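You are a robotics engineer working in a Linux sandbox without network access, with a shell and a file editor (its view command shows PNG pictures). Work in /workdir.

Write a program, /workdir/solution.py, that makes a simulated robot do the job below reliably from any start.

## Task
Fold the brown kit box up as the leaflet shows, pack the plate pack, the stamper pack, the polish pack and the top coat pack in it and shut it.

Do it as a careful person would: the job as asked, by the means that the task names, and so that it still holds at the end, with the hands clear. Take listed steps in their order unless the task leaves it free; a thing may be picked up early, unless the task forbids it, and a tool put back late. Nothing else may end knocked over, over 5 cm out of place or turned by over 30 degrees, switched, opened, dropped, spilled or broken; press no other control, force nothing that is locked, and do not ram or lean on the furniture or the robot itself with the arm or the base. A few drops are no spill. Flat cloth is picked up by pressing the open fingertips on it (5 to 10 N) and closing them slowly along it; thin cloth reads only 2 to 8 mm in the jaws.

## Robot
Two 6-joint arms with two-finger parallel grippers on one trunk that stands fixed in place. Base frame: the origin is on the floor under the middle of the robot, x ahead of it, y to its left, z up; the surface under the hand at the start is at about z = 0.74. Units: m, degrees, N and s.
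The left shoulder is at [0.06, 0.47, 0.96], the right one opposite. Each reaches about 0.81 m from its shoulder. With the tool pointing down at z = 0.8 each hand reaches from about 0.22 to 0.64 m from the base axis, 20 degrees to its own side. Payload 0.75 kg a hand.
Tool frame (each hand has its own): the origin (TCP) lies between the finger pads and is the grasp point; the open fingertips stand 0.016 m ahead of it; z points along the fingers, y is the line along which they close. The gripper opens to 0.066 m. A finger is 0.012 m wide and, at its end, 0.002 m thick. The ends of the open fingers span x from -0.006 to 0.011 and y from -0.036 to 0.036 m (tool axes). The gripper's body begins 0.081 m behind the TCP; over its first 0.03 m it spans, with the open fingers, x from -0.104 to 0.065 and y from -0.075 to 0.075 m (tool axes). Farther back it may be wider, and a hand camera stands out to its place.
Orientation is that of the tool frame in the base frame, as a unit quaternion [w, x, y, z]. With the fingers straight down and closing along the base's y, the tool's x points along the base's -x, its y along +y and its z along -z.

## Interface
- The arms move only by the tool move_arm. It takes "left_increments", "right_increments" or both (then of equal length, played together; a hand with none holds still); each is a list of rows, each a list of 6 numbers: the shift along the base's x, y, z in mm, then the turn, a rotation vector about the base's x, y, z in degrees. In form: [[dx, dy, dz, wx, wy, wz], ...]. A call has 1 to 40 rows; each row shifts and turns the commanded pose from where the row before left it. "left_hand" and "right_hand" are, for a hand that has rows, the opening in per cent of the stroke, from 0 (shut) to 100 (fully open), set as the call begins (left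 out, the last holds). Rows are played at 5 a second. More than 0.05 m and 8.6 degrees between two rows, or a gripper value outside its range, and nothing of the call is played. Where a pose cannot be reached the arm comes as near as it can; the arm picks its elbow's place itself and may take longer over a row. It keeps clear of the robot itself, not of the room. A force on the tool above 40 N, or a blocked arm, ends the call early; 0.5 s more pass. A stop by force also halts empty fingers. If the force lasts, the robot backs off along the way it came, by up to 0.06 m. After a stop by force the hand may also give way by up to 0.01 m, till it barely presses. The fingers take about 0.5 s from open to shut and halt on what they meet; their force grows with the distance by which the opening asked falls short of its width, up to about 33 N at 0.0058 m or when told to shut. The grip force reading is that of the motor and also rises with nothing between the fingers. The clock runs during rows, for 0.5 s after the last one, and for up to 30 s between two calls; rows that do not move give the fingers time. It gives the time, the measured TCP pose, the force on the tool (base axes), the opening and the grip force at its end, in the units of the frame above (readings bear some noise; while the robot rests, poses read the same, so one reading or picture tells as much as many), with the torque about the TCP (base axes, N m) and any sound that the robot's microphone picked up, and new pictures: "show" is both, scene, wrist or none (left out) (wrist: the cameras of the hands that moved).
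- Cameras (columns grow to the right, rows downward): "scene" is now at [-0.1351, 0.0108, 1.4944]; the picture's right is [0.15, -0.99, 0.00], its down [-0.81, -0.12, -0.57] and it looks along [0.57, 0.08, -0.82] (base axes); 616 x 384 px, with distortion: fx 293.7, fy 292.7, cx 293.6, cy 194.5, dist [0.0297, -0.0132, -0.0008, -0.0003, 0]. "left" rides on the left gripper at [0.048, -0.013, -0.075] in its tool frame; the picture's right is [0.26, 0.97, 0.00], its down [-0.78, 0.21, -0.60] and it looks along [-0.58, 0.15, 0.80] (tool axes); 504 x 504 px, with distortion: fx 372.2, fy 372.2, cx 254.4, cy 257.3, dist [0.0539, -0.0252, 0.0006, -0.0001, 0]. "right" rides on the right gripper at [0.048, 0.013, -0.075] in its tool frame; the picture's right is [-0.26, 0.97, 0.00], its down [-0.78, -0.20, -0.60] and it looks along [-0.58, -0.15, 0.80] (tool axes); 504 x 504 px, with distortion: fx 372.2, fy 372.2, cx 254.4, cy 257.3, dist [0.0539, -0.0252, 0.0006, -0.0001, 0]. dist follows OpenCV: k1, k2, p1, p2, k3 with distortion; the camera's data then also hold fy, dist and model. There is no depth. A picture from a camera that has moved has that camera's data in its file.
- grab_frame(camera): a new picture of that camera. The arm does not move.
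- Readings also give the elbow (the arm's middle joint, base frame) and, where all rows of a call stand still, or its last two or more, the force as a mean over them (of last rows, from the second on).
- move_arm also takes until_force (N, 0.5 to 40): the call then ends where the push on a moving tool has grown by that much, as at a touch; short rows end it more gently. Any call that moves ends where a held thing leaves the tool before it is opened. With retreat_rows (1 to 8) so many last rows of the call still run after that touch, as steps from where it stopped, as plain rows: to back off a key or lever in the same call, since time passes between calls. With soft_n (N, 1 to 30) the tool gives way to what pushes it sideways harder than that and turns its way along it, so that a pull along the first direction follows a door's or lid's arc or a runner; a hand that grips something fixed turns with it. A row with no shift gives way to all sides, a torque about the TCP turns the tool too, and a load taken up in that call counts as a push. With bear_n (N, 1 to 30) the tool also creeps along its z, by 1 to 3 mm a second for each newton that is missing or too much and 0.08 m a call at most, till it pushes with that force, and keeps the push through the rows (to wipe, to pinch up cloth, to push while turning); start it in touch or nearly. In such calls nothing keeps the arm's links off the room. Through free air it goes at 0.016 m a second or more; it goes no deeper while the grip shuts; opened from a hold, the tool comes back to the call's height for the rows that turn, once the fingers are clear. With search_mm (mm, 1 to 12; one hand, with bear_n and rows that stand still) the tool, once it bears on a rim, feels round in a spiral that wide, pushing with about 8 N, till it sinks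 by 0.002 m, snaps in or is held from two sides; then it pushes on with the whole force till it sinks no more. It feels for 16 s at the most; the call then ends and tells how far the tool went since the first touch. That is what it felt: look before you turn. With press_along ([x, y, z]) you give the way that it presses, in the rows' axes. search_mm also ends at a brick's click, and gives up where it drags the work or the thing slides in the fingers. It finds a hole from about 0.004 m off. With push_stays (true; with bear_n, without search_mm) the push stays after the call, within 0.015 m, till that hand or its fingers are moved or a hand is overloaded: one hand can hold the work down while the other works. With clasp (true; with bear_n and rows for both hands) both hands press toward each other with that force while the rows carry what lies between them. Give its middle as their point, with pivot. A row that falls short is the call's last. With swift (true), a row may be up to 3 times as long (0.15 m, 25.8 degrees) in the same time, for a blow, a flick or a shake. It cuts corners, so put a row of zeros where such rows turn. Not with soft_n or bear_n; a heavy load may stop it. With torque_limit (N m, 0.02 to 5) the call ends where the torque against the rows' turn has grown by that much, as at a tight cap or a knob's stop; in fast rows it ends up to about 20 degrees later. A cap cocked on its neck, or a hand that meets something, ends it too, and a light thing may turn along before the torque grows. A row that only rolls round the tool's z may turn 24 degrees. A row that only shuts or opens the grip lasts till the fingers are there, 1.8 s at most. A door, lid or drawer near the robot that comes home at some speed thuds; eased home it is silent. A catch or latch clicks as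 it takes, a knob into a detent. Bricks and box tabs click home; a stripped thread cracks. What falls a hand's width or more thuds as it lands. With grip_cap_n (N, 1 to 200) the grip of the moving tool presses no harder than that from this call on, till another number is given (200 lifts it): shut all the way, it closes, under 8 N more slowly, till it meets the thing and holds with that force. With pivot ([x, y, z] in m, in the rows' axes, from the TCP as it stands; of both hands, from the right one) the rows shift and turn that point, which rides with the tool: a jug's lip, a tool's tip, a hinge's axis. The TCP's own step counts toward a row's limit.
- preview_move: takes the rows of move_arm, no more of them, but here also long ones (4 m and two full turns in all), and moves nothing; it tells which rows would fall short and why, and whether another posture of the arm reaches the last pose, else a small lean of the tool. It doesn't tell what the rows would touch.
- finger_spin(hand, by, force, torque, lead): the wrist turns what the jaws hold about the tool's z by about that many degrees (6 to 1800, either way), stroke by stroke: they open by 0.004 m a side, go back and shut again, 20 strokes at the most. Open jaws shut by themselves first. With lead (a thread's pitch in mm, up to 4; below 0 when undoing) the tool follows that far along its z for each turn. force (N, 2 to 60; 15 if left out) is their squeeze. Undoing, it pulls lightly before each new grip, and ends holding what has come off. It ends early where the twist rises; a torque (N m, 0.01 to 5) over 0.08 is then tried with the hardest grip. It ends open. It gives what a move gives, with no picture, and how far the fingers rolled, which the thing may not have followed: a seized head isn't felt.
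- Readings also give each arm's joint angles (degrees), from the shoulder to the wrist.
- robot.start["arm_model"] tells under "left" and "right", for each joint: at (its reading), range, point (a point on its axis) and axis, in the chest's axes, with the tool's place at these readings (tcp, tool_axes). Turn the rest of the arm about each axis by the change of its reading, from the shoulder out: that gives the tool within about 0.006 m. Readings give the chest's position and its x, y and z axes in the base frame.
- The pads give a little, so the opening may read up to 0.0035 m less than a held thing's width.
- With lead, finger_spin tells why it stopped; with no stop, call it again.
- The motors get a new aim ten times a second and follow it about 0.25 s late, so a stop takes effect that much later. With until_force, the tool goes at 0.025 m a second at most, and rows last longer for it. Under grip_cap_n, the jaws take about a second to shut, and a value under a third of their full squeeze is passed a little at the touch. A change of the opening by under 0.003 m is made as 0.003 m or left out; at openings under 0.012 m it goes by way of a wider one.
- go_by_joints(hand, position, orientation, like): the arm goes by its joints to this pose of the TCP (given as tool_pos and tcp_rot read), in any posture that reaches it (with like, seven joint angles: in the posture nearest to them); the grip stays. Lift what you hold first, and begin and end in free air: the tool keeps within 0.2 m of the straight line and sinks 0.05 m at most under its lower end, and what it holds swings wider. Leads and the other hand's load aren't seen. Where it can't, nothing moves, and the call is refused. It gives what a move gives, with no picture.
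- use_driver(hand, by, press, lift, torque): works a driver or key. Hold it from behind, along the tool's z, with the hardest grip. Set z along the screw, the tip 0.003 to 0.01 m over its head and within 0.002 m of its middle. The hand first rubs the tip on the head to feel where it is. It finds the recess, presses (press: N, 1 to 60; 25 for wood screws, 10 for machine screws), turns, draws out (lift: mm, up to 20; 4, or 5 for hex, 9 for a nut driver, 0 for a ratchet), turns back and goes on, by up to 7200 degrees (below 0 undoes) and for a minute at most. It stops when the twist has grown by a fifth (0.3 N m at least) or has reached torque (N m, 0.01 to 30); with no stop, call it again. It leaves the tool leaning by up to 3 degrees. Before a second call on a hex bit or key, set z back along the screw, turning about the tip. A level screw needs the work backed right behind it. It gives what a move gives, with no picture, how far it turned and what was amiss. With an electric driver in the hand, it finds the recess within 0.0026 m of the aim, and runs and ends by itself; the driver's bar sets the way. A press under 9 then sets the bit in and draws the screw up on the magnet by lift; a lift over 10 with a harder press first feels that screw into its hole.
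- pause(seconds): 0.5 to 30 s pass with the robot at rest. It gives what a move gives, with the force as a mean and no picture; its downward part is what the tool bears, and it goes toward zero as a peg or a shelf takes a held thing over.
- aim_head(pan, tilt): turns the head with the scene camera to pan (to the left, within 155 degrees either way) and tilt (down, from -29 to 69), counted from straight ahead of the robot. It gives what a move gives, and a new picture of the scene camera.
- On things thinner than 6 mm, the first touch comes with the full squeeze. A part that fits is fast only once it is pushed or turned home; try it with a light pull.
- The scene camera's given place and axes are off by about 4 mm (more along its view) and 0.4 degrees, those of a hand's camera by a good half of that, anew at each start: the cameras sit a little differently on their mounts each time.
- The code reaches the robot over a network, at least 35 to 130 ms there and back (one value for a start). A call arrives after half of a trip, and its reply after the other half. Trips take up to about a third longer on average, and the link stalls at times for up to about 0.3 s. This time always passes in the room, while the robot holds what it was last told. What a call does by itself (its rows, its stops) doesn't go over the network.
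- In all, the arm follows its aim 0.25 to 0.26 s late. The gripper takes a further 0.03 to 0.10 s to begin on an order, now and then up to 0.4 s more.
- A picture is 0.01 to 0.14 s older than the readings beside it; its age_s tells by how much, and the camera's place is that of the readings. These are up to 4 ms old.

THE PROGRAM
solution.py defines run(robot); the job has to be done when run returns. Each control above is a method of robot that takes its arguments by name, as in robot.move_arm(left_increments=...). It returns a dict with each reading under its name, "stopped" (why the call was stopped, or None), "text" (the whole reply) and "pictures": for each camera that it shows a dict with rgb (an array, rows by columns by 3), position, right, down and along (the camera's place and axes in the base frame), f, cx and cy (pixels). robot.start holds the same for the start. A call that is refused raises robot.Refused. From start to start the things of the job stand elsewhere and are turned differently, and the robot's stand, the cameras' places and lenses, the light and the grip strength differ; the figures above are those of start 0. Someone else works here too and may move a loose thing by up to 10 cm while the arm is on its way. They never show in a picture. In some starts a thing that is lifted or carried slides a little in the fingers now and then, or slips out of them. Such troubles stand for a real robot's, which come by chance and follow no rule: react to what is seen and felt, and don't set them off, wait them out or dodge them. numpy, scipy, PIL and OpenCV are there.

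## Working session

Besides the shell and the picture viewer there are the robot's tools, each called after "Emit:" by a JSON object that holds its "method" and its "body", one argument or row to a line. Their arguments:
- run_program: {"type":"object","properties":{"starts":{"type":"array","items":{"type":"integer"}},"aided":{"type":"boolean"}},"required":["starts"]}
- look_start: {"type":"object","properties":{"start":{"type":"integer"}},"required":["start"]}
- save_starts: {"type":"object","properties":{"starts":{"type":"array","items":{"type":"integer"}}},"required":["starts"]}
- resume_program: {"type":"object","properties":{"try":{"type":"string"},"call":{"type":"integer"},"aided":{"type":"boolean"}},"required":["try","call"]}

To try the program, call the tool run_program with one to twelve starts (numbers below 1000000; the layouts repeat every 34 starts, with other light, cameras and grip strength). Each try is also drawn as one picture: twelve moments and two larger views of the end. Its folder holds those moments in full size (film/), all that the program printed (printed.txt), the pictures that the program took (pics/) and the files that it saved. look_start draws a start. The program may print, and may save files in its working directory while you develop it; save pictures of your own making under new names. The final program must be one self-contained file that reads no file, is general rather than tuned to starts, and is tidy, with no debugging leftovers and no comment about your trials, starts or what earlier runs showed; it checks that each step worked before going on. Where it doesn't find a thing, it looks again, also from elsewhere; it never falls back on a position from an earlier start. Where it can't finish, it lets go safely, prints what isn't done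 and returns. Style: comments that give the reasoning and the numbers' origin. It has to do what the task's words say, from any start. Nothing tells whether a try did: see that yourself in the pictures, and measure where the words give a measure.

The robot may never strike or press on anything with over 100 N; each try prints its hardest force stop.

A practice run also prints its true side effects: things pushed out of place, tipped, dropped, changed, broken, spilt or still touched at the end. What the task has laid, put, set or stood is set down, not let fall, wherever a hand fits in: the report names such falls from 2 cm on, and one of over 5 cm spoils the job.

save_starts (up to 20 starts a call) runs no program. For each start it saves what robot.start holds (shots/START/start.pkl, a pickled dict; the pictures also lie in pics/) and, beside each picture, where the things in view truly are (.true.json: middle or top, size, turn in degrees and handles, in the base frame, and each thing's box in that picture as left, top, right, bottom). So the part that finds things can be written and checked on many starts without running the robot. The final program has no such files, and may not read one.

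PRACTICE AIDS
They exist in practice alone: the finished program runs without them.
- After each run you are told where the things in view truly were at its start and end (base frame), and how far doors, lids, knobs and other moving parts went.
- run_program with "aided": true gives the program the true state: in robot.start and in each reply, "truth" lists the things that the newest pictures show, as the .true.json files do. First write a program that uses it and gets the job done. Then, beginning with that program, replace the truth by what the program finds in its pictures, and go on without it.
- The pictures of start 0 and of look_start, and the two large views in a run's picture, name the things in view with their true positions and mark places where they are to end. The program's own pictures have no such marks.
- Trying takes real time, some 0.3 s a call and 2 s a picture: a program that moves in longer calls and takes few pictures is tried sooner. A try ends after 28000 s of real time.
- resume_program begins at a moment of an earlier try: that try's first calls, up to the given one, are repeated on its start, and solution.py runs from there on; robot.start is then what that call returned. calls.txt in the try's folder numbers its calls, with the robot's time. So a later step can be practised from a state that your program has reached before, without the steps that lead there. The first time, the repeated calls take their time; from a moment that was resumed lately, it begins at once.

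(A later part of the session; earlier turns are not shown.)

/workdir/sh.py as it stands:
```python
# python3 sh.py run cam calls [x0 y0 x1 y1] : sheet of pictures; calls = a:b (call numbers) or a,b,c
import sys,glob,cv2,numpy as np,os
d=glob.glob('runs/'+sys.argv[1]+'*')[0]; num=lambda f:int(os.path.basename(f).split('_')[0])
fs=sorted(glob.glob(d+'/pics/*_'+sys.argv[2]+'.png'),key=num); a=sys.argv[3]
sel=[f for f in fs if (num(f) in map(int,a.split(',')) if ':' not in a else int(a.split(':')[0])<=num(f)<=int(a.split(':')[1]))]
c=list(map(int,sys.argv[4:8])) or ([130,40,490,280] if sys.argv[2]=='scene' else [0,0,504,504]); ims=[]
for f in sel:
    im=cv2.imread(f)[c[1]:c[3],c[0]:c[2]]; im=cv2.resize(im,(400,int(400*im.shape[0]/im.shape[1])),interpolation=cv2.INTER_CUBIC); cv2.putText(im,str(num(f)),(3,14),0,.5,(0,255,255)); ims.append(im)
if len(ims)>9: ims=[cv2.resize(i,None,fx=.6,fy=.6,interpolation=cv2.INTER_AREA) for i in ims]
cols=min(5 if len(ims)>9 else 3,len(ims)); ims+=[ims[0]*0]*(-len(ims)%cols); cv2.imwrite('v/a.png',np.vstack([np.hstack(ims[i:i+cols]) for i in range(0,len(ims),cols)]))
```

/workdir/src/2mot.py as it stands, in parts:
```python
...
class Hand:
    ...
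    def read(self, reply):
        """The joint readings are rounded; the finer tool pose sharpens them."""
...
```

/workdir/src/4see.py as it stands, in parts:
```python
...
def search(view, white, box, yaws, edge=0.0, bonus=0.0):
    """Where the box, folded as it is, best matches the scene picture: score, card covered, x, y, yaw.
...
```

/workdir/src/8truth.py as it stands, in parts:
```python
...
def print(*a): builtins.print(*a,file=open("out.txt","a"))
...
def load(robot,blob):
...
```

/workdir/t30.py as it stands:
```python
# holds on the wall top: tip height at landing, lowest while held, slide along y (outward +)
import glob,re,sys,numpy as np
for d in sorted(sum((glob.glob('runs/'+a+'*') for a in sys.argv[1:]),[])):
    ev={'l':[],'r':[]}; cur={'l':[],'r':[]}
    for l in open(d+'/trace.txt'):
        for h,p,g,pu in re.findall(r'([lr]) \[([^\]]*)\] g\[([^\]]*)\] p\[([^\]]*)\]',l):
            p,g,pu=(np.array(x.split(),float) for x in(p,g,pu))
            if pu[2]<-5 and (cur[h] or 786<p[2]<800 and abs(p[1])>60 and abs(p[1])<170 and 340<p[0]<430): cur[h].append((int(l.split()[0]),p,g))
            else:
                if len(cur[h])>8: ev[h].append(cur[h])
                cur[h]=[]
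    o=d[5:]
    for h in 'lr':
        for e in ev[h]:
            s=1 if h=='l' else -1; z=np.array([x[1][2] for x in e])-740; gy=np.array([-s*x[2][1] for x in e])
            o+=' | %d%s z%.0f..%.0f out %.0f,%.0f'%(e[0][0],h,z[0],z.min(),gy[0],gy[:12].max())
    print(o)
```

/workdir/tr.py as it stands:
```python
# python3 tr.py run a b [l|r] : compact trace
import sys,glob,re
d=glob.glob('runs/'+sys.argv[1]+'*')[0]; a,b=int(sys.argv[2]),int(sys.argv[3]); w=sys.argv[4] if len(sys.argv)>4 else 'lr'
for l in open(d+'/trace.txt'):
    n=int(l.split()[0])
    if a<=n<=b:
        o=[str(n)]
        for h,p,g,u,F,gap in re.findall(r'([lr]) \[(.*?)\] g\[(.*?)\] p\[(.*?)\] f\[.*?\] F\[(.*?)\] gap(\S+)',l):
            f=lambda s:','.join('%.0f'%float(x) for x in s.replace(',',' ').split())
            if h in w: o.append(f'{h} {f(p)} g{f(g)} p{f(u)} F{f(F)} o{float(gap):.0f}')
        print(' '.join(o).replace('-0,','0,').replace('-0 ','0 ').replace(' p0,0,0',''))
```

```bash
cd /workdir && grep -H "corner" runs/080*/out.txt | cut -c10-150; grep -H "measured back" runs/080*/out.txt | cut -c10-150
```

```text
start171/out.txt:1465 corner [ 15.6 109.4  33.9] back=69/91 lid=38/45 flap=70/68 fbe=90/110 nbe=90/109 | 382 24 1 / 385 25 4
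start175/out.txt:1271 corner [  3.9 105.5  28.1] back=68/91 lid=38/57 flap=70/71 fbe=90/113 nbe=90/113 | 364 13 -2 / 356 17 -1
start182/out.txt:1344 corner [  8.3 103.6  30.4] front=90/90 back=70/91 lid=38/55 flap=70/75 fbe=90/113 nbe=90/113 | 359 12 -0 / 350 11 0
start183/out.txt:1166 corner [  4.4 103.   27.4] back=72/91 lid=38/59 flap=70/-54 fbe=90/98 nbe=90/99 | 356 26 -2 / 345 24 -2
start183/out.txt:1208 corner [ -0.9 102.3  22.4]  | 358 36 -1 / 345 33 0
start183/out.txt:1248 corner [ -1.5 100.4  20.8] lid=65/75 | 359 57 -2 / 347 56 -1
start183/out.txt:1288 corner [ -0.7 101.6  22.3]  | 363 78 -1 / 350 77 0
start185/out.txt:1292 corner [  5.5 105.3  29.3] back=68/91 lid=38/55 flap=70/72 fbe=90/111 nbe=90/110 | 365 10 -0 / 355 5 0
start186/out.txt:1350 corner [  4.8 103.7  29.9] back=70/91 lid=38/56 fbe=90/108 nbe=90/108 | 361 12 -1 / 344 12 -1
start187/out.txt:1433 corner [  8.7 102.8  38. ] back=68/0 lid=38/138 fbe=90/135 fw=94/150 nw=94/150 | 361 7 -0 / 358 6 3
start188/out.txt:1288 corner [  6.3 103.3  29.3] back=70/91 lid=38/56 fbe=90/108 nbe=90/108 | 360 7 1 / 347 4 1
start189/out.txt:1407 corner [  8.4 102.3  29.6] back=69/91 lid=38/56 flap=70/72 fbe=90/109 nbe=90/109 | 365 15 1 / 361 17 2
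start190/out.txt:1207 corner [  5.5 103.4  30.6] back=67/91 lid=38/55 fbe=90/106 nbe=90/106 | 362 -14 1 / 357 -13 1
start191/out.txt:1236 corner [  4.  105.1  28.5] back=69/91 lid=38/57 flap=70/72 fbe=90/113 nbe=90/113 | 361 9 -1 / 354 5 -2
start171/out.txt:964 measured back back=89/81 lid=0/18 flap=28/-43 | 379 137 -0 / 377 141 -1
start171/out.txt:1461 measured back back=69/70 lid=38/36 | 382 24 1 / 378 19 1
start175/out.txt:839 measured back back=88/87? lid=0/10 flap=28/-40 | 378 138 1 / 373 142 0
start175/out.txt:1267 measured back back=68/70 lid=38/36
start182/out.txt:857 measured back back=89/88? lid=0/10 flap=28/-41 | 371 136 -1 / 362 133 0
start182/out.txt:1340 measured back back=70/72 lid=38/33
start183/out.txt:735 measured back back=91/79? lid=0/20 flap=28/-43 fbe=90/89? | 372 133 3 / 363 140 3
start183/out.txt:1162 measured back back=72/71 lid=38/34 fbe=90/89 | 356 26 -2 / 343 22 -3
start185/out.txt:856 measured back back=87 lid=0/9 flap=28/-40 | 370 138 -0 / 361 135 0
start185/out.txt:1288 measured back back=68/69 lid=38
start186/out.txt:906 measured back back=87/84? lid=0/13 flap=28/-40 | 369 138 0 / 351 140 0
start186/out.txt:1346 measured back back=70 lid=38/36
start187/out.txt:929 measured back top=90/91 inner=90/88 back=90/75? lid=0/25 flap=28/-44 ns=90 nbe=90/89? | 369 126 1 / 365 134 1
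start187/out.txt:1429 measured back front=90/90 back=68/44 lid=38/70 fbe=90/104 nbe=90/103 | 361 7 -0 / 356 4 2
start188/out.txt:858 measured back back=88/86? lid=0/10 flap=28/-41 | 371 133 -1 / 361 131 -2
start188/out.txt:1284 measured back back=70 lid=38/37
start189/out.txt:964 measured back back=88/86? lid=0/10 flap=28/-41 | 368 139 -0 / 363 140 0
start189/out.txt:1403 measured back back=69/70 lid=38/32
start190/out.txt:759 measured back back=88/86? lid=0/11 flap=28/-40 | 370 -136 1 / 367 -137 1
start190/out.txt:1203 measured back back=67/68 lid=38 | 362 -14 1 / 355 -12 1
start191/out.txt:806 measured back back=88/87? lid=0/10 flap=28/-40 | 372 136 -0 / 367 133 -1
start191/out.txt:1232 measured back back=69/70 lid=38/36 | 361 9 -1 / 353 4 -2
```

```bash
cd /workdir && ls runs/080_start183/pics | grep png | sort -n | awk -F_ '$1>1120 && $1<1210' | tr '\n' ' '; python3 sh.py 080_start183 scene 1150:1186 180 60 420 260
```

```text
1131_scene.png 1132_scene.png 1133_scene.png 1134_scene.png 1135_scene.png 1136_scene.png 1137_scene.png 1138_scene.png 1139_scene.png 1140_scene.png 1141_scene.png 1142_scene.png 1143_scene.png 1144_scene.png 1145_scene.png 1146_scene.png 1147_scene.png 1149_scene.png 1153_scene.png 1155_scene.png 1173_right.png 1177_scene.png 1184_scene.png 1192_scene.png 1195_scene.png 1199_scene.png 1209_scene.png 
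```

View /workdir/v/a.png

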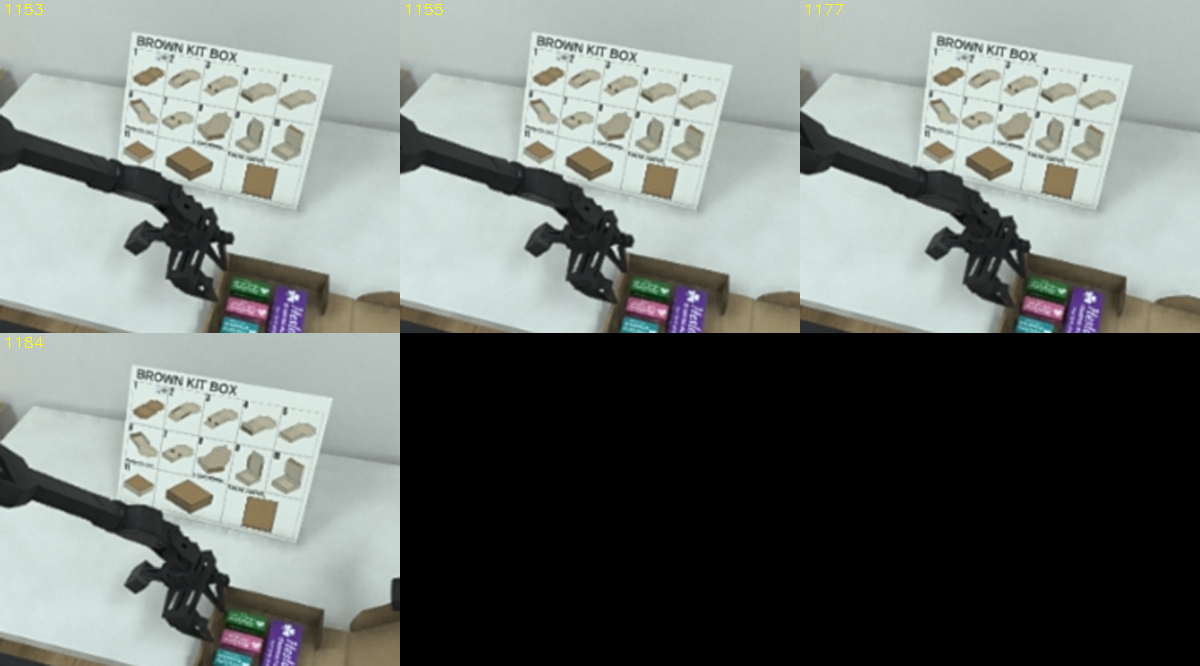

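```bash
cd /workdir && python3 sh.py 080_start183 scene 1184,1192,1195,1199,1209 220 150 460 340; cp v/a.png v/b.png; ls runs/080_start191/pics | grep png | sort -n | awk -F_ '$1>1240 && $1<1290' | tr '\n' ' '
```

```text
1247_right.png 1251_scene.png 1258_scene.png 1266_scene.png 1269_scene.png 1273_scene.png 1281_scene.png 1284_scene.png 1286_scene.png 1288_scene.png 
```

View /workdir/v/b.png

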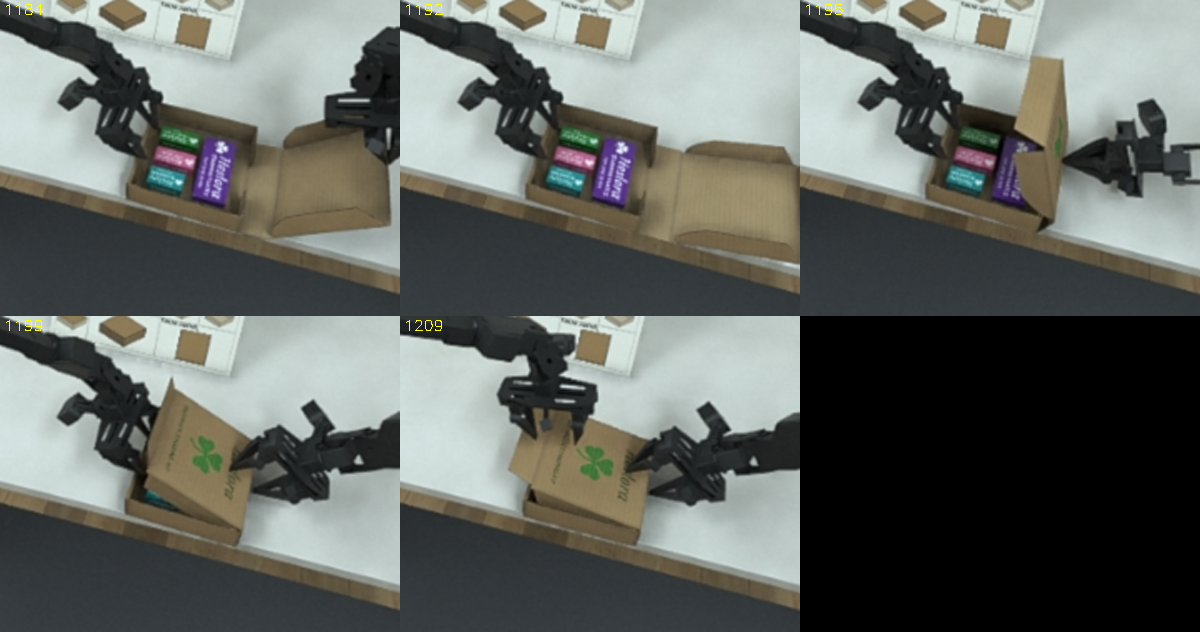

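```bash
cd /workdir && python3 t30.py 080; sed -n '/SAVE front_wall/,$p' runs/080_start187/out.txt | grep -v "^    [0-9]* heard\|packed" | cut -c1-200 | head -60
```

```text
080_start171 | 666l z51..49 out 1,3 | 1418l z55..53 out -2,-0
080_start175 | 640l z56..54 out 3,7 | 1237l z54..53 out 4,5
080_start182 | 574l z52..43 out -1,11 | 645l z56..54 out 2,4 | 1304l z56..55 out -0,3
080_start183 | 559l z51..47 out 2,8 | 1126l z54..48 out 1,4
080_start184
080_start185 | 595l z56..53 out 3,5 | 1258l z54..54 out 0,1
080_start186 | 675l z55..48 out 3,8 | 1316l z56..55 out -1,1
080_start187 | 597l z52..47 out 4,8 | 677l z51..46 out 1,8 | 772l z51..47 out 2,7 | 1399l z56..56 out -1,2
080_start188 | 668l z56..53 out 3,9 | 1243l z56..53 out -2,2
080_start189 | 681l z56..56 out 1,2 | 1368l z55..53 out -1,3
080_start190 | 583r z56..55 out 4,10 | 1167r z56..55 out -1,1
080_start191 | 641l z56..55 out 3,7 | 1196l z54..52 out 3,5
554 712s SAVE front_wall front=90 fs=90 ns=90
    landed left -4.6
    gap 0.0
STUCK the far back ear slipped out of the fingers
617 stuck top=90/93 inner=90/86 back=0/-3 lid=0/-3? fbe=0/48 | 405 26 2 / 410 37 10 t3
    landed left -4.8
    gap 0.0
    701 stopped in row 20 (right hand): the held thing left the tool; the commanded pose is now the measured one
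    gap 0.0
STUCK the far back ear slipped out of the fingers
709 stuck back=0/-1 fbe=0/72 | 405 19 5 / 411 33 9 t1
    landed left -4.7
    gap 0.0
795 nudged top=90/97 inner=90/83 lid=0? fbe=0/94 | 403 21 4 / 391 23 2
799 ear fbe=90/92
811 nudged ns=90/92 nbe=0/96 | 403 21 4 / 383 17 2
815 ear nbe=90/82 | 403 21 4 / 383 18 2
820 1106s SAVE back_ears  | 403 21 4 / 384 20 2
903 pried flap=0/53 | 366 133 1 / 365 134 1
911 pinched flap=0/48
    929 fit scene 444 0.55 strain 4.9
929 measured back top=90/91 inner=90/88 back=90/75? lid=0/25 flap=28/-44 ns=90 nbe=90/89? | 369 126 1 / 365 134 1
932 down back=0/75? lid=0 flap=28/52 nbe=90/82
966 1285s SAVE back_wall back=0? flap=28/24 | 429 185 0 / 425 181 1
1014 measured near wing nw=85/96 | 431 188 0 / 425 181 1
1019 1356s SAVE near_wing nw=94/96? | 431 188 0 / 425 180 0
    bear 1058 left 12 -15 [-6.3  5.  17.3]
1103 measured far wing fw=14/9 | 388 133 -3 / 383 134 -3
1135 measured far wing fw=82/96
1137 1502s SAVE far_wing fw=94/96
1172 measured flap flap=62/63 | 371 132 -3 / 369 133 -3
1177 1559s SAVE flap flap=70/63 | 371 132 -3 / 368 134 -3
1224 1615s SAVE centre_tray lid=0/3 | 362 -1 1 / 354 -1 0
1388 1797s SAVE pack_all  | 361 7 1 / 354 0 0
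1389 shapes [43. 40. 32. 12. 16. 22.] lid=2/3 | 360 2 1 / 354 0 0
1409 measured lid top=90/93 inner=90/86 | 361 6 -0 / 353 1 0
1417 creased lid=2/48 | 361 6 -0 / 354 2 0
1426 measured lid lid=17/18 | 361 7 -0 / 353 1 0
1429 measured back front=90/90 back=68/44 lid=38/70 fbe=90/104 nbe=90/103 | 361 7 -0 / 356 4 2
1433 corner [  8.7 102.8  38. ] back=68/0 lid=38/138 fbe=90/135 fw=94/150 nw=94/150 | 361 7 -0 / 358 6 3
1441 at -46 113 [ 0.  -0.2] front=90 nbe=90/134 | 361 7 -0 / 358 14 4
1444 at -42 100 [ 2.1 -0.4] flap=70/72
1446 at -45 79 [3.3 0. ] flap=70/64
1448 at -48 66 [ 1.3 -2. ] flap=70/77
1451 at -45 53 [-2.8 -3. ] flap=70/90
STUCK the box is not in sight
1459 stuck back=89/14? lid=90/87 flap=70/64 fw=94/108? nbe=90/117? nw=94/97 | 361 7 -0 / 358 15 3
STUCK the box is not in sight
1467 stuck 
STUCK the box is not in sight
1475 stuck 
STUCK the box is not in sight
1483 stuck 
Stopped, since the box is not in sight. Not done: shutting the box.
```

```bash
cd /workdir && head -30 runs/080_start184/out.txt | cut -c1-200; head -14 runs/080_start184/packs.txt; python3 sh.py 080_start184 right 1:75
```

```text
25 38s SAVE find_blank  | 473 -1 -16 / 462 4 -15
92 blocked 9.9 
115 blocked -4.1 
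138 blocked -4.3 
163 blocked -3.9 
188 blocked -3.8 
205 blocked 10.4 
230 blocked -4.0 
254 blocked -3.8 
274 blocked 6.9 
299 blocked -3.9 
STUCK the stamper pack could not be set aside
303 stuck 
332 blocked -3.8  | 474 -2 -16 / 462 4 -15
355 blocked -4.0 
379 blocked -3.8 
402 blocked -3.9 
427 blocked -3.8 
450 blocked -3.7 
474 blocked -3.9 
497 blocked -4.0 
516 blocked 9.4 
541 blocked -3.8 
565 blocked -3.9 
587 blocked -3.6 
STUCK the stamper pack could not be set aside
591 stuck 
616 blocked -4.0  | 474 -2 -15 / 462 4 -15
638 blocked -3.8 
659 blocked -3.8 
32 polish far 0.22 mis 0.5 [466. 302.] | lift -8 [-1. -1.] mis 0.2 [472. 303.] | [456. 306. 753.] t 0
35 polish far 0.16 mis 0.4 [466. 302.] | lift -4 [-0. -0.] mis 0.2 [469. 303.] | [456. 306. 753.] t 0
68 stamper far 0.22 mis 0.3 [ 688. -367.] | lift -4 [ 2. -0.] mis 0.2 [ 689. -370.] | [ 681. -359.  753.] t 0
73 stamper far 0.15 mis 1.3 [ 740. -335.] | lift -1 [-6. 10.] mis 1.1 [ 742. -336.] | [ 735. -326.  753.] t 0
83 stamper far 0.22 mis 0.2 [ 743. -336.] | lift -2 [-0. -0.] mis 0.2 [ 744. -338.] | [ 735. -326.  753.] t 0
88 stamper far 0.15 mis 0.2 [ 742. -336.] | lift -0 [-0. -1.] mis 0.1 [ 742. -336.] | [ 735. -326.  753.] t 0
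104 stamper far 0.21 mis 0.3 [ 743. -337.] | lift -1 [-0. -1.] mis 0.2 [ 744. -337.] | [ 735. -326.  753.] t 0
109 stamper far 0.15 mis 0.2 [ 742. -337.] | lift -0 [-0. -1.] mis 0.2 [ 743. -337.] | [ 735. -326.  753.] t 0
127 stamper far 0.22 mis 0.2 [ 743. -336.] | lift -1 [-1. -1.] mis 0.2 [ 744. -338.] | [ 735. -326.  753.] t 0
132 stamper far 0.15 mis 0.2 [ 742. -337.] | lift -0 [ 0. -1.] mis 0.2 [ 742. -337.] | [ 735. -326.  753.] t 0
150 stamper far 0.22 mis 0.2 [ 743. -337.] | lift -1 [-1. -0.] mis 0.2 [ 744. -338.] | [ 735. -326.  753.] t 0
155 stamper far 0.15 mis 0.2 [ 743. -337.] | lift -0 [ 0. -1.] mis 0.2 [ 743. -337.] | [ 735. -326.  753.] t 0
175 stamper far 0.22 mis 0.2 [ 743. -336.] | lift -2 [ 0. -0.] mis 0.2 [ 744. -338.] | [ 735. -326.  753.] t 0
180 stamper far 0.15 mis 0.2 [ 742. -337.] | lift 0 [ 0. -0.] mis 0.2 [ 742. -337.] | [ 735. -326.  753.] t 0
```

View /workdir/v/a.png

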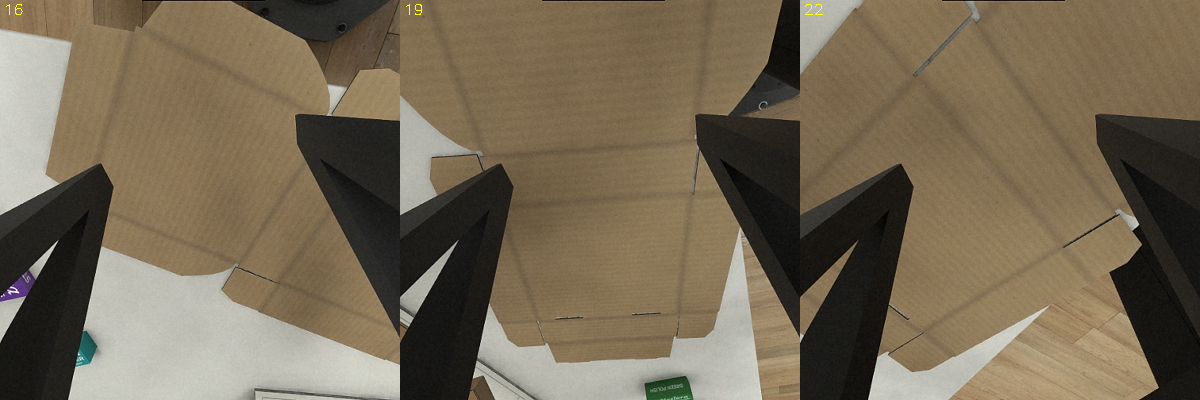

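```bash
cd /workdir && python3 tr.py 080_start184 86 118 r | cut -c1-120; python3 - <<'E'
import json,glob,numpy as np
# start places of packs
import re
rows=[]
for f in glob.glob('/workdir/shots/*/pics/*scene.true.json')+glob.glob('/workdir/shots/*/*scene.true.json'):
    t=json.load(open(f)); t=t if isinstance(t,list) else t.get('things',t)
    for o in t:
        if 'pack' in o['name']: rows.append((o['name'],*o['centre'][:2]))
print(len(rows))
for n in('plate','stamper','polish','top coat'):
    a=np.array([r[1:] for r in rows if r[0].startswith(n)]); d=np.hypot(a[:,0]-.06,abs(a[:,1])-.47)
    print(n,a[:,0].min(),a[:,0].max(),abs(a[:,1]).min(),abs(a[:,1]).max(),np.sort(d)[-8:].round(3))
E
```

```text
86 r 732,-319,804 g-1,4,1 F0,-1,3 o66
87 r 731,-318,802 g0,4,3 F-6,-3,2 o66
89 r 742,-333,773 g1,-3,1 F-18,-4,4 o56
90 r 743,-332,776 g-1,-4,-2 F-13,-2,3 o56
91 r 742,-334,774 g0,-2,0 F-10,-2,3 o56
92 r 745,-333,776 g-3,-3,-4 F3,1,3 o56
93 r 744,-333,786 g-2,-3,-2 F19,4,-5 o56
94 r 743,-334,873 g0,-2,-3 F-2,1,-7 o56
95 r 272,-517,988 g-2,-3,2 F7,1,4 o66
100 r 705,-282,848 g-3,5,2 F-19,-6,1 o66
101 r 707,-281,848 g-4,3,2 F12,4,1 o66
102 r 702,-281,848 g0,3,2 F3,1,4 o66
103 r 703,-281,848 g0,3,2 F3,0,4 o66
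105 r 731,-322,805 g0,7,0 F4,1,2 o66
106 r 730,-320,802 g1,6,3 F-10,-3,3 o66
107 r 732,-318,807 g-1,4,-2 F2,1,4 o66
108 r 731,-317,805 g0,3,0 F2,1,3 o66
110 r 743,-338,775 g-1,1,-1 F-5,0,4 o56
111 r 742,-338,771 g0,1,1 F-18,-4,4 o56
112 r 743,-338,768 g0,1,0 F-19,-4,4 o56
113 r 743,-338,764 g-1,1,0 F-17,-5,4 o56
114 r 744,-338,762 g-1,1,-2 F-17,-4,6 o56
115 r 745,-338,762 g-3,1,-6 F-20,-5,9 o56
116 r 744,-338,768 g-1,1,0 F20,5,-7 o56
117 r 743,-339,871 g-1,2,-1 F-1,-1,-5 o56
118 r 272,-519,989 g-2,-1,1 F7,0,3 o66
144
plate 0.299 0.609 0.238 0.539 [0.456 0.464 0.471 0.479 0.493 0.493 0.505 0.559]
stamper 0.29 0.681 0.238 0.471 [0.532 0.533 0.535 0.539 0.579 0.623 0.626 0.631]
polish 0.292 0.663 0.286 0.55 [0.447 0.457 0.501 0.514 0.514 0.516 0.548 0.621]
top coat 0.265 0.651 0.29 0.574 [0.499 0.503 0.566 0.572 0.584 0.596 0.599 0.599]
```

```bash
cd /workdir && python3 tr.py 080_start187 588 617 | cut -c1-130; echo; python3 tr.py 080_start190 574 600 r | cut -c1-100;  grep -h "^59\|^60" runs/080_start187/level.txt; grep -h "^58\|^59" runs/080_start190/level.txt
```

```text
588 l 405,110,870 g-2,-1,0 F10,-8,-2 o66 r 268,-520,992 g1,1,-2 F2,0,0 o66
589 l 403,109,816 g0,0,0 F3,-1,5 o66 r 268,-520,992 g1,1,-2 F1,0,0 o66
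591 l 402,110,808 g0,-1,0 F1,-1,4 o66 r 268,-520,992 g1,1,-2 F2,0,-1 o66
593 l 404,110,794 g-2,-1,-1 F1,-1,5 o66 r 268,-520,992 g1,1,-2 F1,-1,1 o66
594 l 404,110,792 g-2,-1,-2 F0,0,4 o66 r 268,-520,992 g1,1,-2 F1,0,-1 o66
595 l 404,110,791 g-2,0,-3 F-2,1,7 o66 r 268,-520,992 g1,1,-2 F2,1,0 o66
596 l 404,110,791 g-2,0,-2 F1,0,-1 o66 r 268,-520,992 g1,1,-2 F2,-1,-1 o66
597 l 404,114,792 g-2,-4,-2 p0,0,-12 F-5,4,14 o66 r 268,-520,992 g1,1,-2 F3,0,0 o66
598 l 404,117,788 g-1,-8,1 p0,0,-18 F2,-2,19 o66 r 268,-520,992 g1,1,-2 F1,0,0 o66
599 l 404,117,787 g-1,-8,2 p0,0,-12 F-3,2,10 o66 r 268,-520,992 g1,1,-2 F1,0,0 o66
600 l 404,116,787 g-2,-6,2 p0,0,-12 F-4,0,15 o66 r 268,-520,992 g1,1,-2 F1,0,-1 o66
601 l 404,116,787 g-2,-6,2 p0,0,-12 F2,-1,11 o66 r 268,-520,992 g1,1,-2 F1,-1,0 o66
602 l 404,115,787 g-2,-5,2 p0,0,-12 F-1,-2,16 o66 r 268,-520,992 g1,1,-2 F2,0,1 o66
603 l 404,115,787 g-2,-6,2 p0,0,-12 F0,-2,9 o66 r 268,-520,992 g1,1,-2 F1,-1,0 o66
604 l 404,115,787 g-2,-5,2 p0,-1,-12 F2,-3,9 o66 r 268,-520,992 g1,1,-2 F1,0,1 o66
605 l 403,114,787 g-1,-5,2 p0,-1,-12 F2,-2,9 o66 r 409,-169,874 g2,1,0 F-10,-9,-1 o66
606 l 403,114,787 g-1,-5,2 p0,-1,-12 F3,-1,8 o66 r 409,-168,874 g2,0,0 F-7,-6,-1 o66
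608 l 403,114,787 g-1,-5,2 p0,-1,-12 F2,-2,9 o66 r 501,-112,824 g-1,3,1 F-14,-9,0 o50
609 l 403,114,787 g-1,-4,2 p0,-1,-12 F3,-1,8 o66 r 503,-112,772 g-3,3,0 F3,1,4 o50
610 l 403,114,787 g-1,-4,2 p0,-1,-12 F2,-1,9 o66 r 501,-111,772 g-1,2,0 F3,2,3 o50
611 l 403,114,787 g-1,-4,2 p0,-1,-12 F2,0,8 o66 r 499,-113,769 g1,4,3 F0,-1,2 o4
612 l 403,114,787 g-1,-4,2 p0,-1,-12 F1,-1,9 o66 r 499,-113,768 g1,4,4 F0,-1,2 o5
613 l 404,114,788 g-2,-4,1 p0,-1,-12 F2,-1,9 o66 r 482,-20,772 g-1,0,0 F-17,-16,2 o4
614 l 404,114,788 g-1,-4,1 p0,-1,-12 F1,-1,10 o66 r 483,-20,772 g-2,0,0 F-6,-6,1 o4
615 l 403,113,788 g-1,-4,1 p0,-1,-12 F2,-1,10 o66 r 451,-60,772 g1,1,0 F13,14,-5 o4
616 l 404,113,788 g-1,-4,1 p0,-1,-12 F1,0,9 o66 r 451,-60,772 g1,1,0 F12,12,-4 o0

574 r 408,-111,814 g-2,2,1 F1,1,4 o66
576 r 410,-112,810 g-4,2,-1 F2,1,3 o66
577 r 409,-110,810 g-3,1,-2 F2,2,5 o66
578 r 408,-112,807 g-2,2,1 F2,2,5 o66
580 r 408,-112,796 g-1,2,-3 F-7,-4,8 o66
581 r 408,-111,796 g-2,1,-6 F-7,-6,11 o66
582 r 408,-112,796 g-2,2,-2 F-7,-5,1 o66
583 r 408,-114,796 g-2,4,-2 p0,0,-12 F-2,0,13 o66
584 r 408,-120,795 g-2,10,-1 p0,0,-19 F-1,-2,21 o66
585 r 408,-117,796 g-2,7,-2 p0,0,-11 F0,0,11 o66
586 r 408,-114,796 g-2,4,-2 p0,0,-11 F-1,0,17 o66
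587 r 408,-114,796 g-2,4,-2 p0,0,-11 F-3,0,12 o66
588 r 408,-114,796 g-2,4,-2 p0,1,-11 F-3,-3,10 o66
589 r 408,-113,796 g-2,4,-2 p0,1,-11 F-2,-2,10 o66
590 r 408,-113,796 g-1,4,-2 p0,1,-11 F-2,-2,10 o66
591 r 408,-113,796 g-1,4,-2 p0,1,-11 F-1,-2,10 o66
592 r 407,-113,796 g-1,3,-2 p0,1,-11 F-2,-2,10 o66
594 r 407,-113,796 g-1,3,-2 p0,1,-11 F-2,-2,10 o66
595 r 407,-113,796 g-1,3,-2 p0,1,-11 F-1,-2,9 o66
596 r 407,-113,796 g-1,3,-2 p0,1,-11 F-1,-1,10 o66
597 r 407,-113,796 g-1,3,-2 p0,1,-11 F0,-1,9 o66
598 r 407,-112,796 g-1,3,-2 p0,1,-11 F0,-1,9 o66
599 r 407,-113,796 g-1,3,-2 p0,1,-11 F0,-1,8 o66
600 r 407,-113,795 g-1,3,-2 p0,1,-11 F1,-1,10 o66
603 left -12 9 0.28 0.19 0.16
587 right -11 12 -0.27 -0.1
```

```bash
cd /workdir && ls runs/080_start187/pics | grep png | sort -n | awk -F_ '$1>580 && $1<830' | tr '\n' ' '; grep -n "" runs/080_start187/calls.txt | sed -n 596,622p | cut -c1-90
```

```text
585_scene.png 586_scene.png 593_scene.png 596_scene.png 605_scene.png 623_scene.png 625_scene.png 640_right.png 651_scene.png 652_left.png 653_right.png 662_scene.png 668_scene.png 672_scene.png 682_scene.png 688_scene.png 694_scene.png 704_scene.png 706_scene.png 723_right.png 744_scene.png 745_left.png 746_right.png 755_scene.png 760_scene.png 763_scene.png 772_scene.png 781_scene.png 789_scene.png 800_scene.png 802_scene.png 815_right.png 596:596 761.4 s move_arm
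597:597 762.4 s move_arm
598:598 763.3 s move_arm
599:599 764.3 s move_arm
600:600 765.3 s move_arm
601:601 766.2 s move_arm
602:602 767.2 s move_arm
603:603 768.1 s move_arm
604:604 768.9 s move_arm
605:605 772.5 s move_arm
606:606 773.4 s move_arm
607:607 773.5 s grab_frame
608:608 775.2 s move_arm
609:609 776.4 s move_arm
610:610 777.9 s move_arm
611:611 780.3 s move_arm
612:612 781.6 s move_arm
613:613 789.2 s move_arm
614:614 798.8 s pause
615:615 801.7 s move_arm
616:616 804.3 s move_arm
617:617 804.3 s grab_frame
618:618 804.4 s grab_frame
619:619 804.4 s grab_frame
620:620 805.8 s move_arm
621:621 806.8 s move_arm
622:622 808.1 s move_arm
```

```bash
cd /workdir && python3 - <<'E'
import cv2,numpy as np
d='runs/080_start187/pics/'
a=[cv2.resize(cv2.imread(d+f)[180:310,220:380],(504,410),interpolation=cv2.INTER_CUBIC) for f in('625_scene.png','651_scene.png')]
b=cv2.imread(d+'652_left.png')[47:457]
cv2.imwrite('v/a.png',np.hstack(a+[b]))
E
```

```text
(no output)
```

View /workdir/v/a.png

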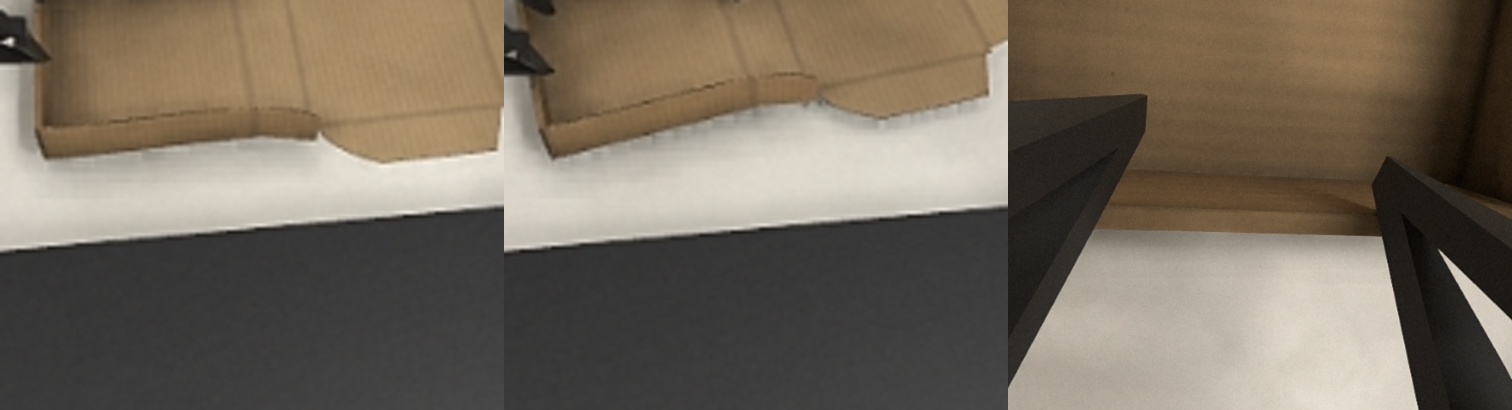

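```bash
cd /workdir && cat > t31.py <<'E'
# back ears: true rest angles, and back wall's true angle when raised
import glob,re,sys
for d in sorted(sum((glob.glob('runs/'+a+'*') for a in sys.argv[1:]),[])):
    s=open(d+'/out.txt').read()
    if 'SAVE back_ears' not in s: continue
    T={}; o=d[5:]; pose=''
    for l in s.split('\n'):
        for n,a,b in re.findall(r'(\w+)=(-?\d+)(?:/(-?\d+))?',l): T[n]=int(b or a)
        m=re.search(r'\| (\S+ \S+ \S+) / (.*)$',l)
        if m: est,pose=m.groups()
        if 'SAVE front_ears' in l: o+=' front %s %s'%(T.get('ffe'),T.get('nfe'))
        if 'SAVE front_wall' in l: T['ph']=1
        if T.get('ph')==1 and 'nudged' in l: o+=' [%s]'%pose
        if 'SAVE back_ears' in l: o+=' back %s %s'%(T.get('fbe'),T.get('nbe')); T['ph']=2
        if T.get('ph')==2 and 'measured back' in l: o+=' wall %s lid %s'%(T.get('back'),T.get('lid'))
        if 'SAVE back_wall' in l: o+=' after %s %s'%(T.get('fbe'),T.get('nbe')); T['ph']=3
        if T.get('ph')==3 and ' corner' in l: o+=' corner %s %s'%(T.get('back'),T.get('lid')); T['ph']=4
    print(o)
E
python3 t31.py 077 079 080
```

```text
077_start115 front 92 88 [400 22 4] [399 22 4] back 94 93 wall 68 lid 31 after 94 93 corner 91 55
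077_start117 front 91 87 [397 17 3] [397 17 3] back 94 94 wall 86 lid 10 after 94 94 corner 91 62
077_start119 front 91 88 [398 26 3] [398 26 3] back 94 93 wall 77 lid 22 after 94 93 corner 91 57
077_start120 front 90 89 [397 30 2] [396 30 3] back 95 92 wall 85 lid 11 after 95 92 corner 91 58
077_start121 front 91 89 [396 19 2] [395 18 2] back 94 93 wall 80 lid 18 after 94 93 corner 91 58
077_start123 front 91 87 [404 20 3] [401 19 2] back 94 93 wall 86 lid 11 after 94 93 corner 91 62
077_start124 front 90 89 [396 17 2] [394 13 0] back 94 93 wall 85 lid 11 after 94 93 corner 91 58
077_start125 front 90 87 [399 23 3] [399 24 3] back 94 95 wall 85 lid 11 after 94 95 corner 91 62
077_start128 front 92 87 [394 21 3] [394 20 3] back 95 94 wall 85 lid 12 after 95 94 corner 91 57
077_start132 front 90 89 [387 13 4] [389 14 -1 t7] back 95 92 wall 85 lid 11 after 95 92 corner 91 58
077_start134 front 92 88 [402 25 2] [399 24 1] back 94 94 wall 86 lid 11 after 94 94 corner 91 46
079_start170 front 90 92 [395 -25 -4] [394 -25 -3] back 93 93 wall 87 lid 8 after 93 93 corner 91 58
079_start171 front 93 91 [392 24 -2] [393 24 -1] back 93 92 wall 83 lid 14 after 93 92 corner 91 54
079_start172 front 91 88 [396 19 4] [394 18 3] back 94 94 wall 84 lid 10 after 94 94 corner 91 62
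079_start173 front 91 90 [396 23 3] [395 23 2] back 95 94 wall 85 lid 11 after 95 94 corner 91 62
079_start174 front 91 90 [399 7 4] [397 8 3] back 94 95 wall 85 lid 10 after 94 95 corner 91 58
079_start176 front 90 90 [405 17 4] [403 16 2] back 94 93 wall 86 lid 10 after 94 93 corner 91 57
079_start177 front 90 91 [397 23 6] [397 21 7] back 87 92 wall 85 lid 12 after 87 92 corner 91 56
079_start178 front 91 90 [397 21 2] [401 16 -7 t3] back 94 93 wall 85 lid 11 after 94 93 corner 91 62
079_start179 front 91 89 [403 17 4] [404 12 -1] back 95 96 wall 86 lid 11 after 95 96 corner 91 57
079_start180 front 91 88 [394 18 2] [394 18 2] back 94 92 wall 86 lid 11 after 94 92 corner 91 62
079_start181 front 90 89 [397 27 2] [398 26 3] back 93 91 wall 86 lid 10 after 93 91 corner 91 62
080_start171 front 91 89 [393 26 0] [390 23 1] back 94 90 wall 81 lid 18 after 94 90 corner 91 45
080_start175 front 92 89 [404 30 3] [402 30 3] back 95 94 wall 87 lid 10 after 95 94 corner 91 57
080_start182 front 94 90 [400 20 5] [398 20 4] back 94 96 wall 88 lid 10 after 94 96 corner 91 55
080_start183 front 91 88 [402 29 6 t2] [399 31 6] back 87 92 wall 79 lid 20 after 87 92 corner 91 59
080_start185 front 92 90 [393 25 3] [391 22 4] back 93 90 wall 87 lid 9 after 93 90 corner 91 55
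080_start186 front 91 87 [386 29 4] [382 28 4] back 88 89 wall 84 lid 13 after 88 89 corner 91 56
080_start187 front 90 90 [391 23 2] [383 17 2] back 92 82 wall 75 lid 25 after 92 82 corner 0 138
080_start188 front 91 90 [396 26 4] [396 26 4] back 92 92 wall 86 lid 10 after 92 92 corner 91 56
080_start189 front 92 90 [400 26 0] [399 26 0] back 95 92 wall 86 lid 10 after 95 92 corner 91 56
080_start190 front 91 90 [405 -23 -3] [402 -23 -2] back 94 94 wall 86 lid 11 after 94 94 corner 91 55
080_start191 front 91 88 [401 15 4] [400 16 4] back 94 94 wall 87 lid 10 after 94 94 corner 91 57
```

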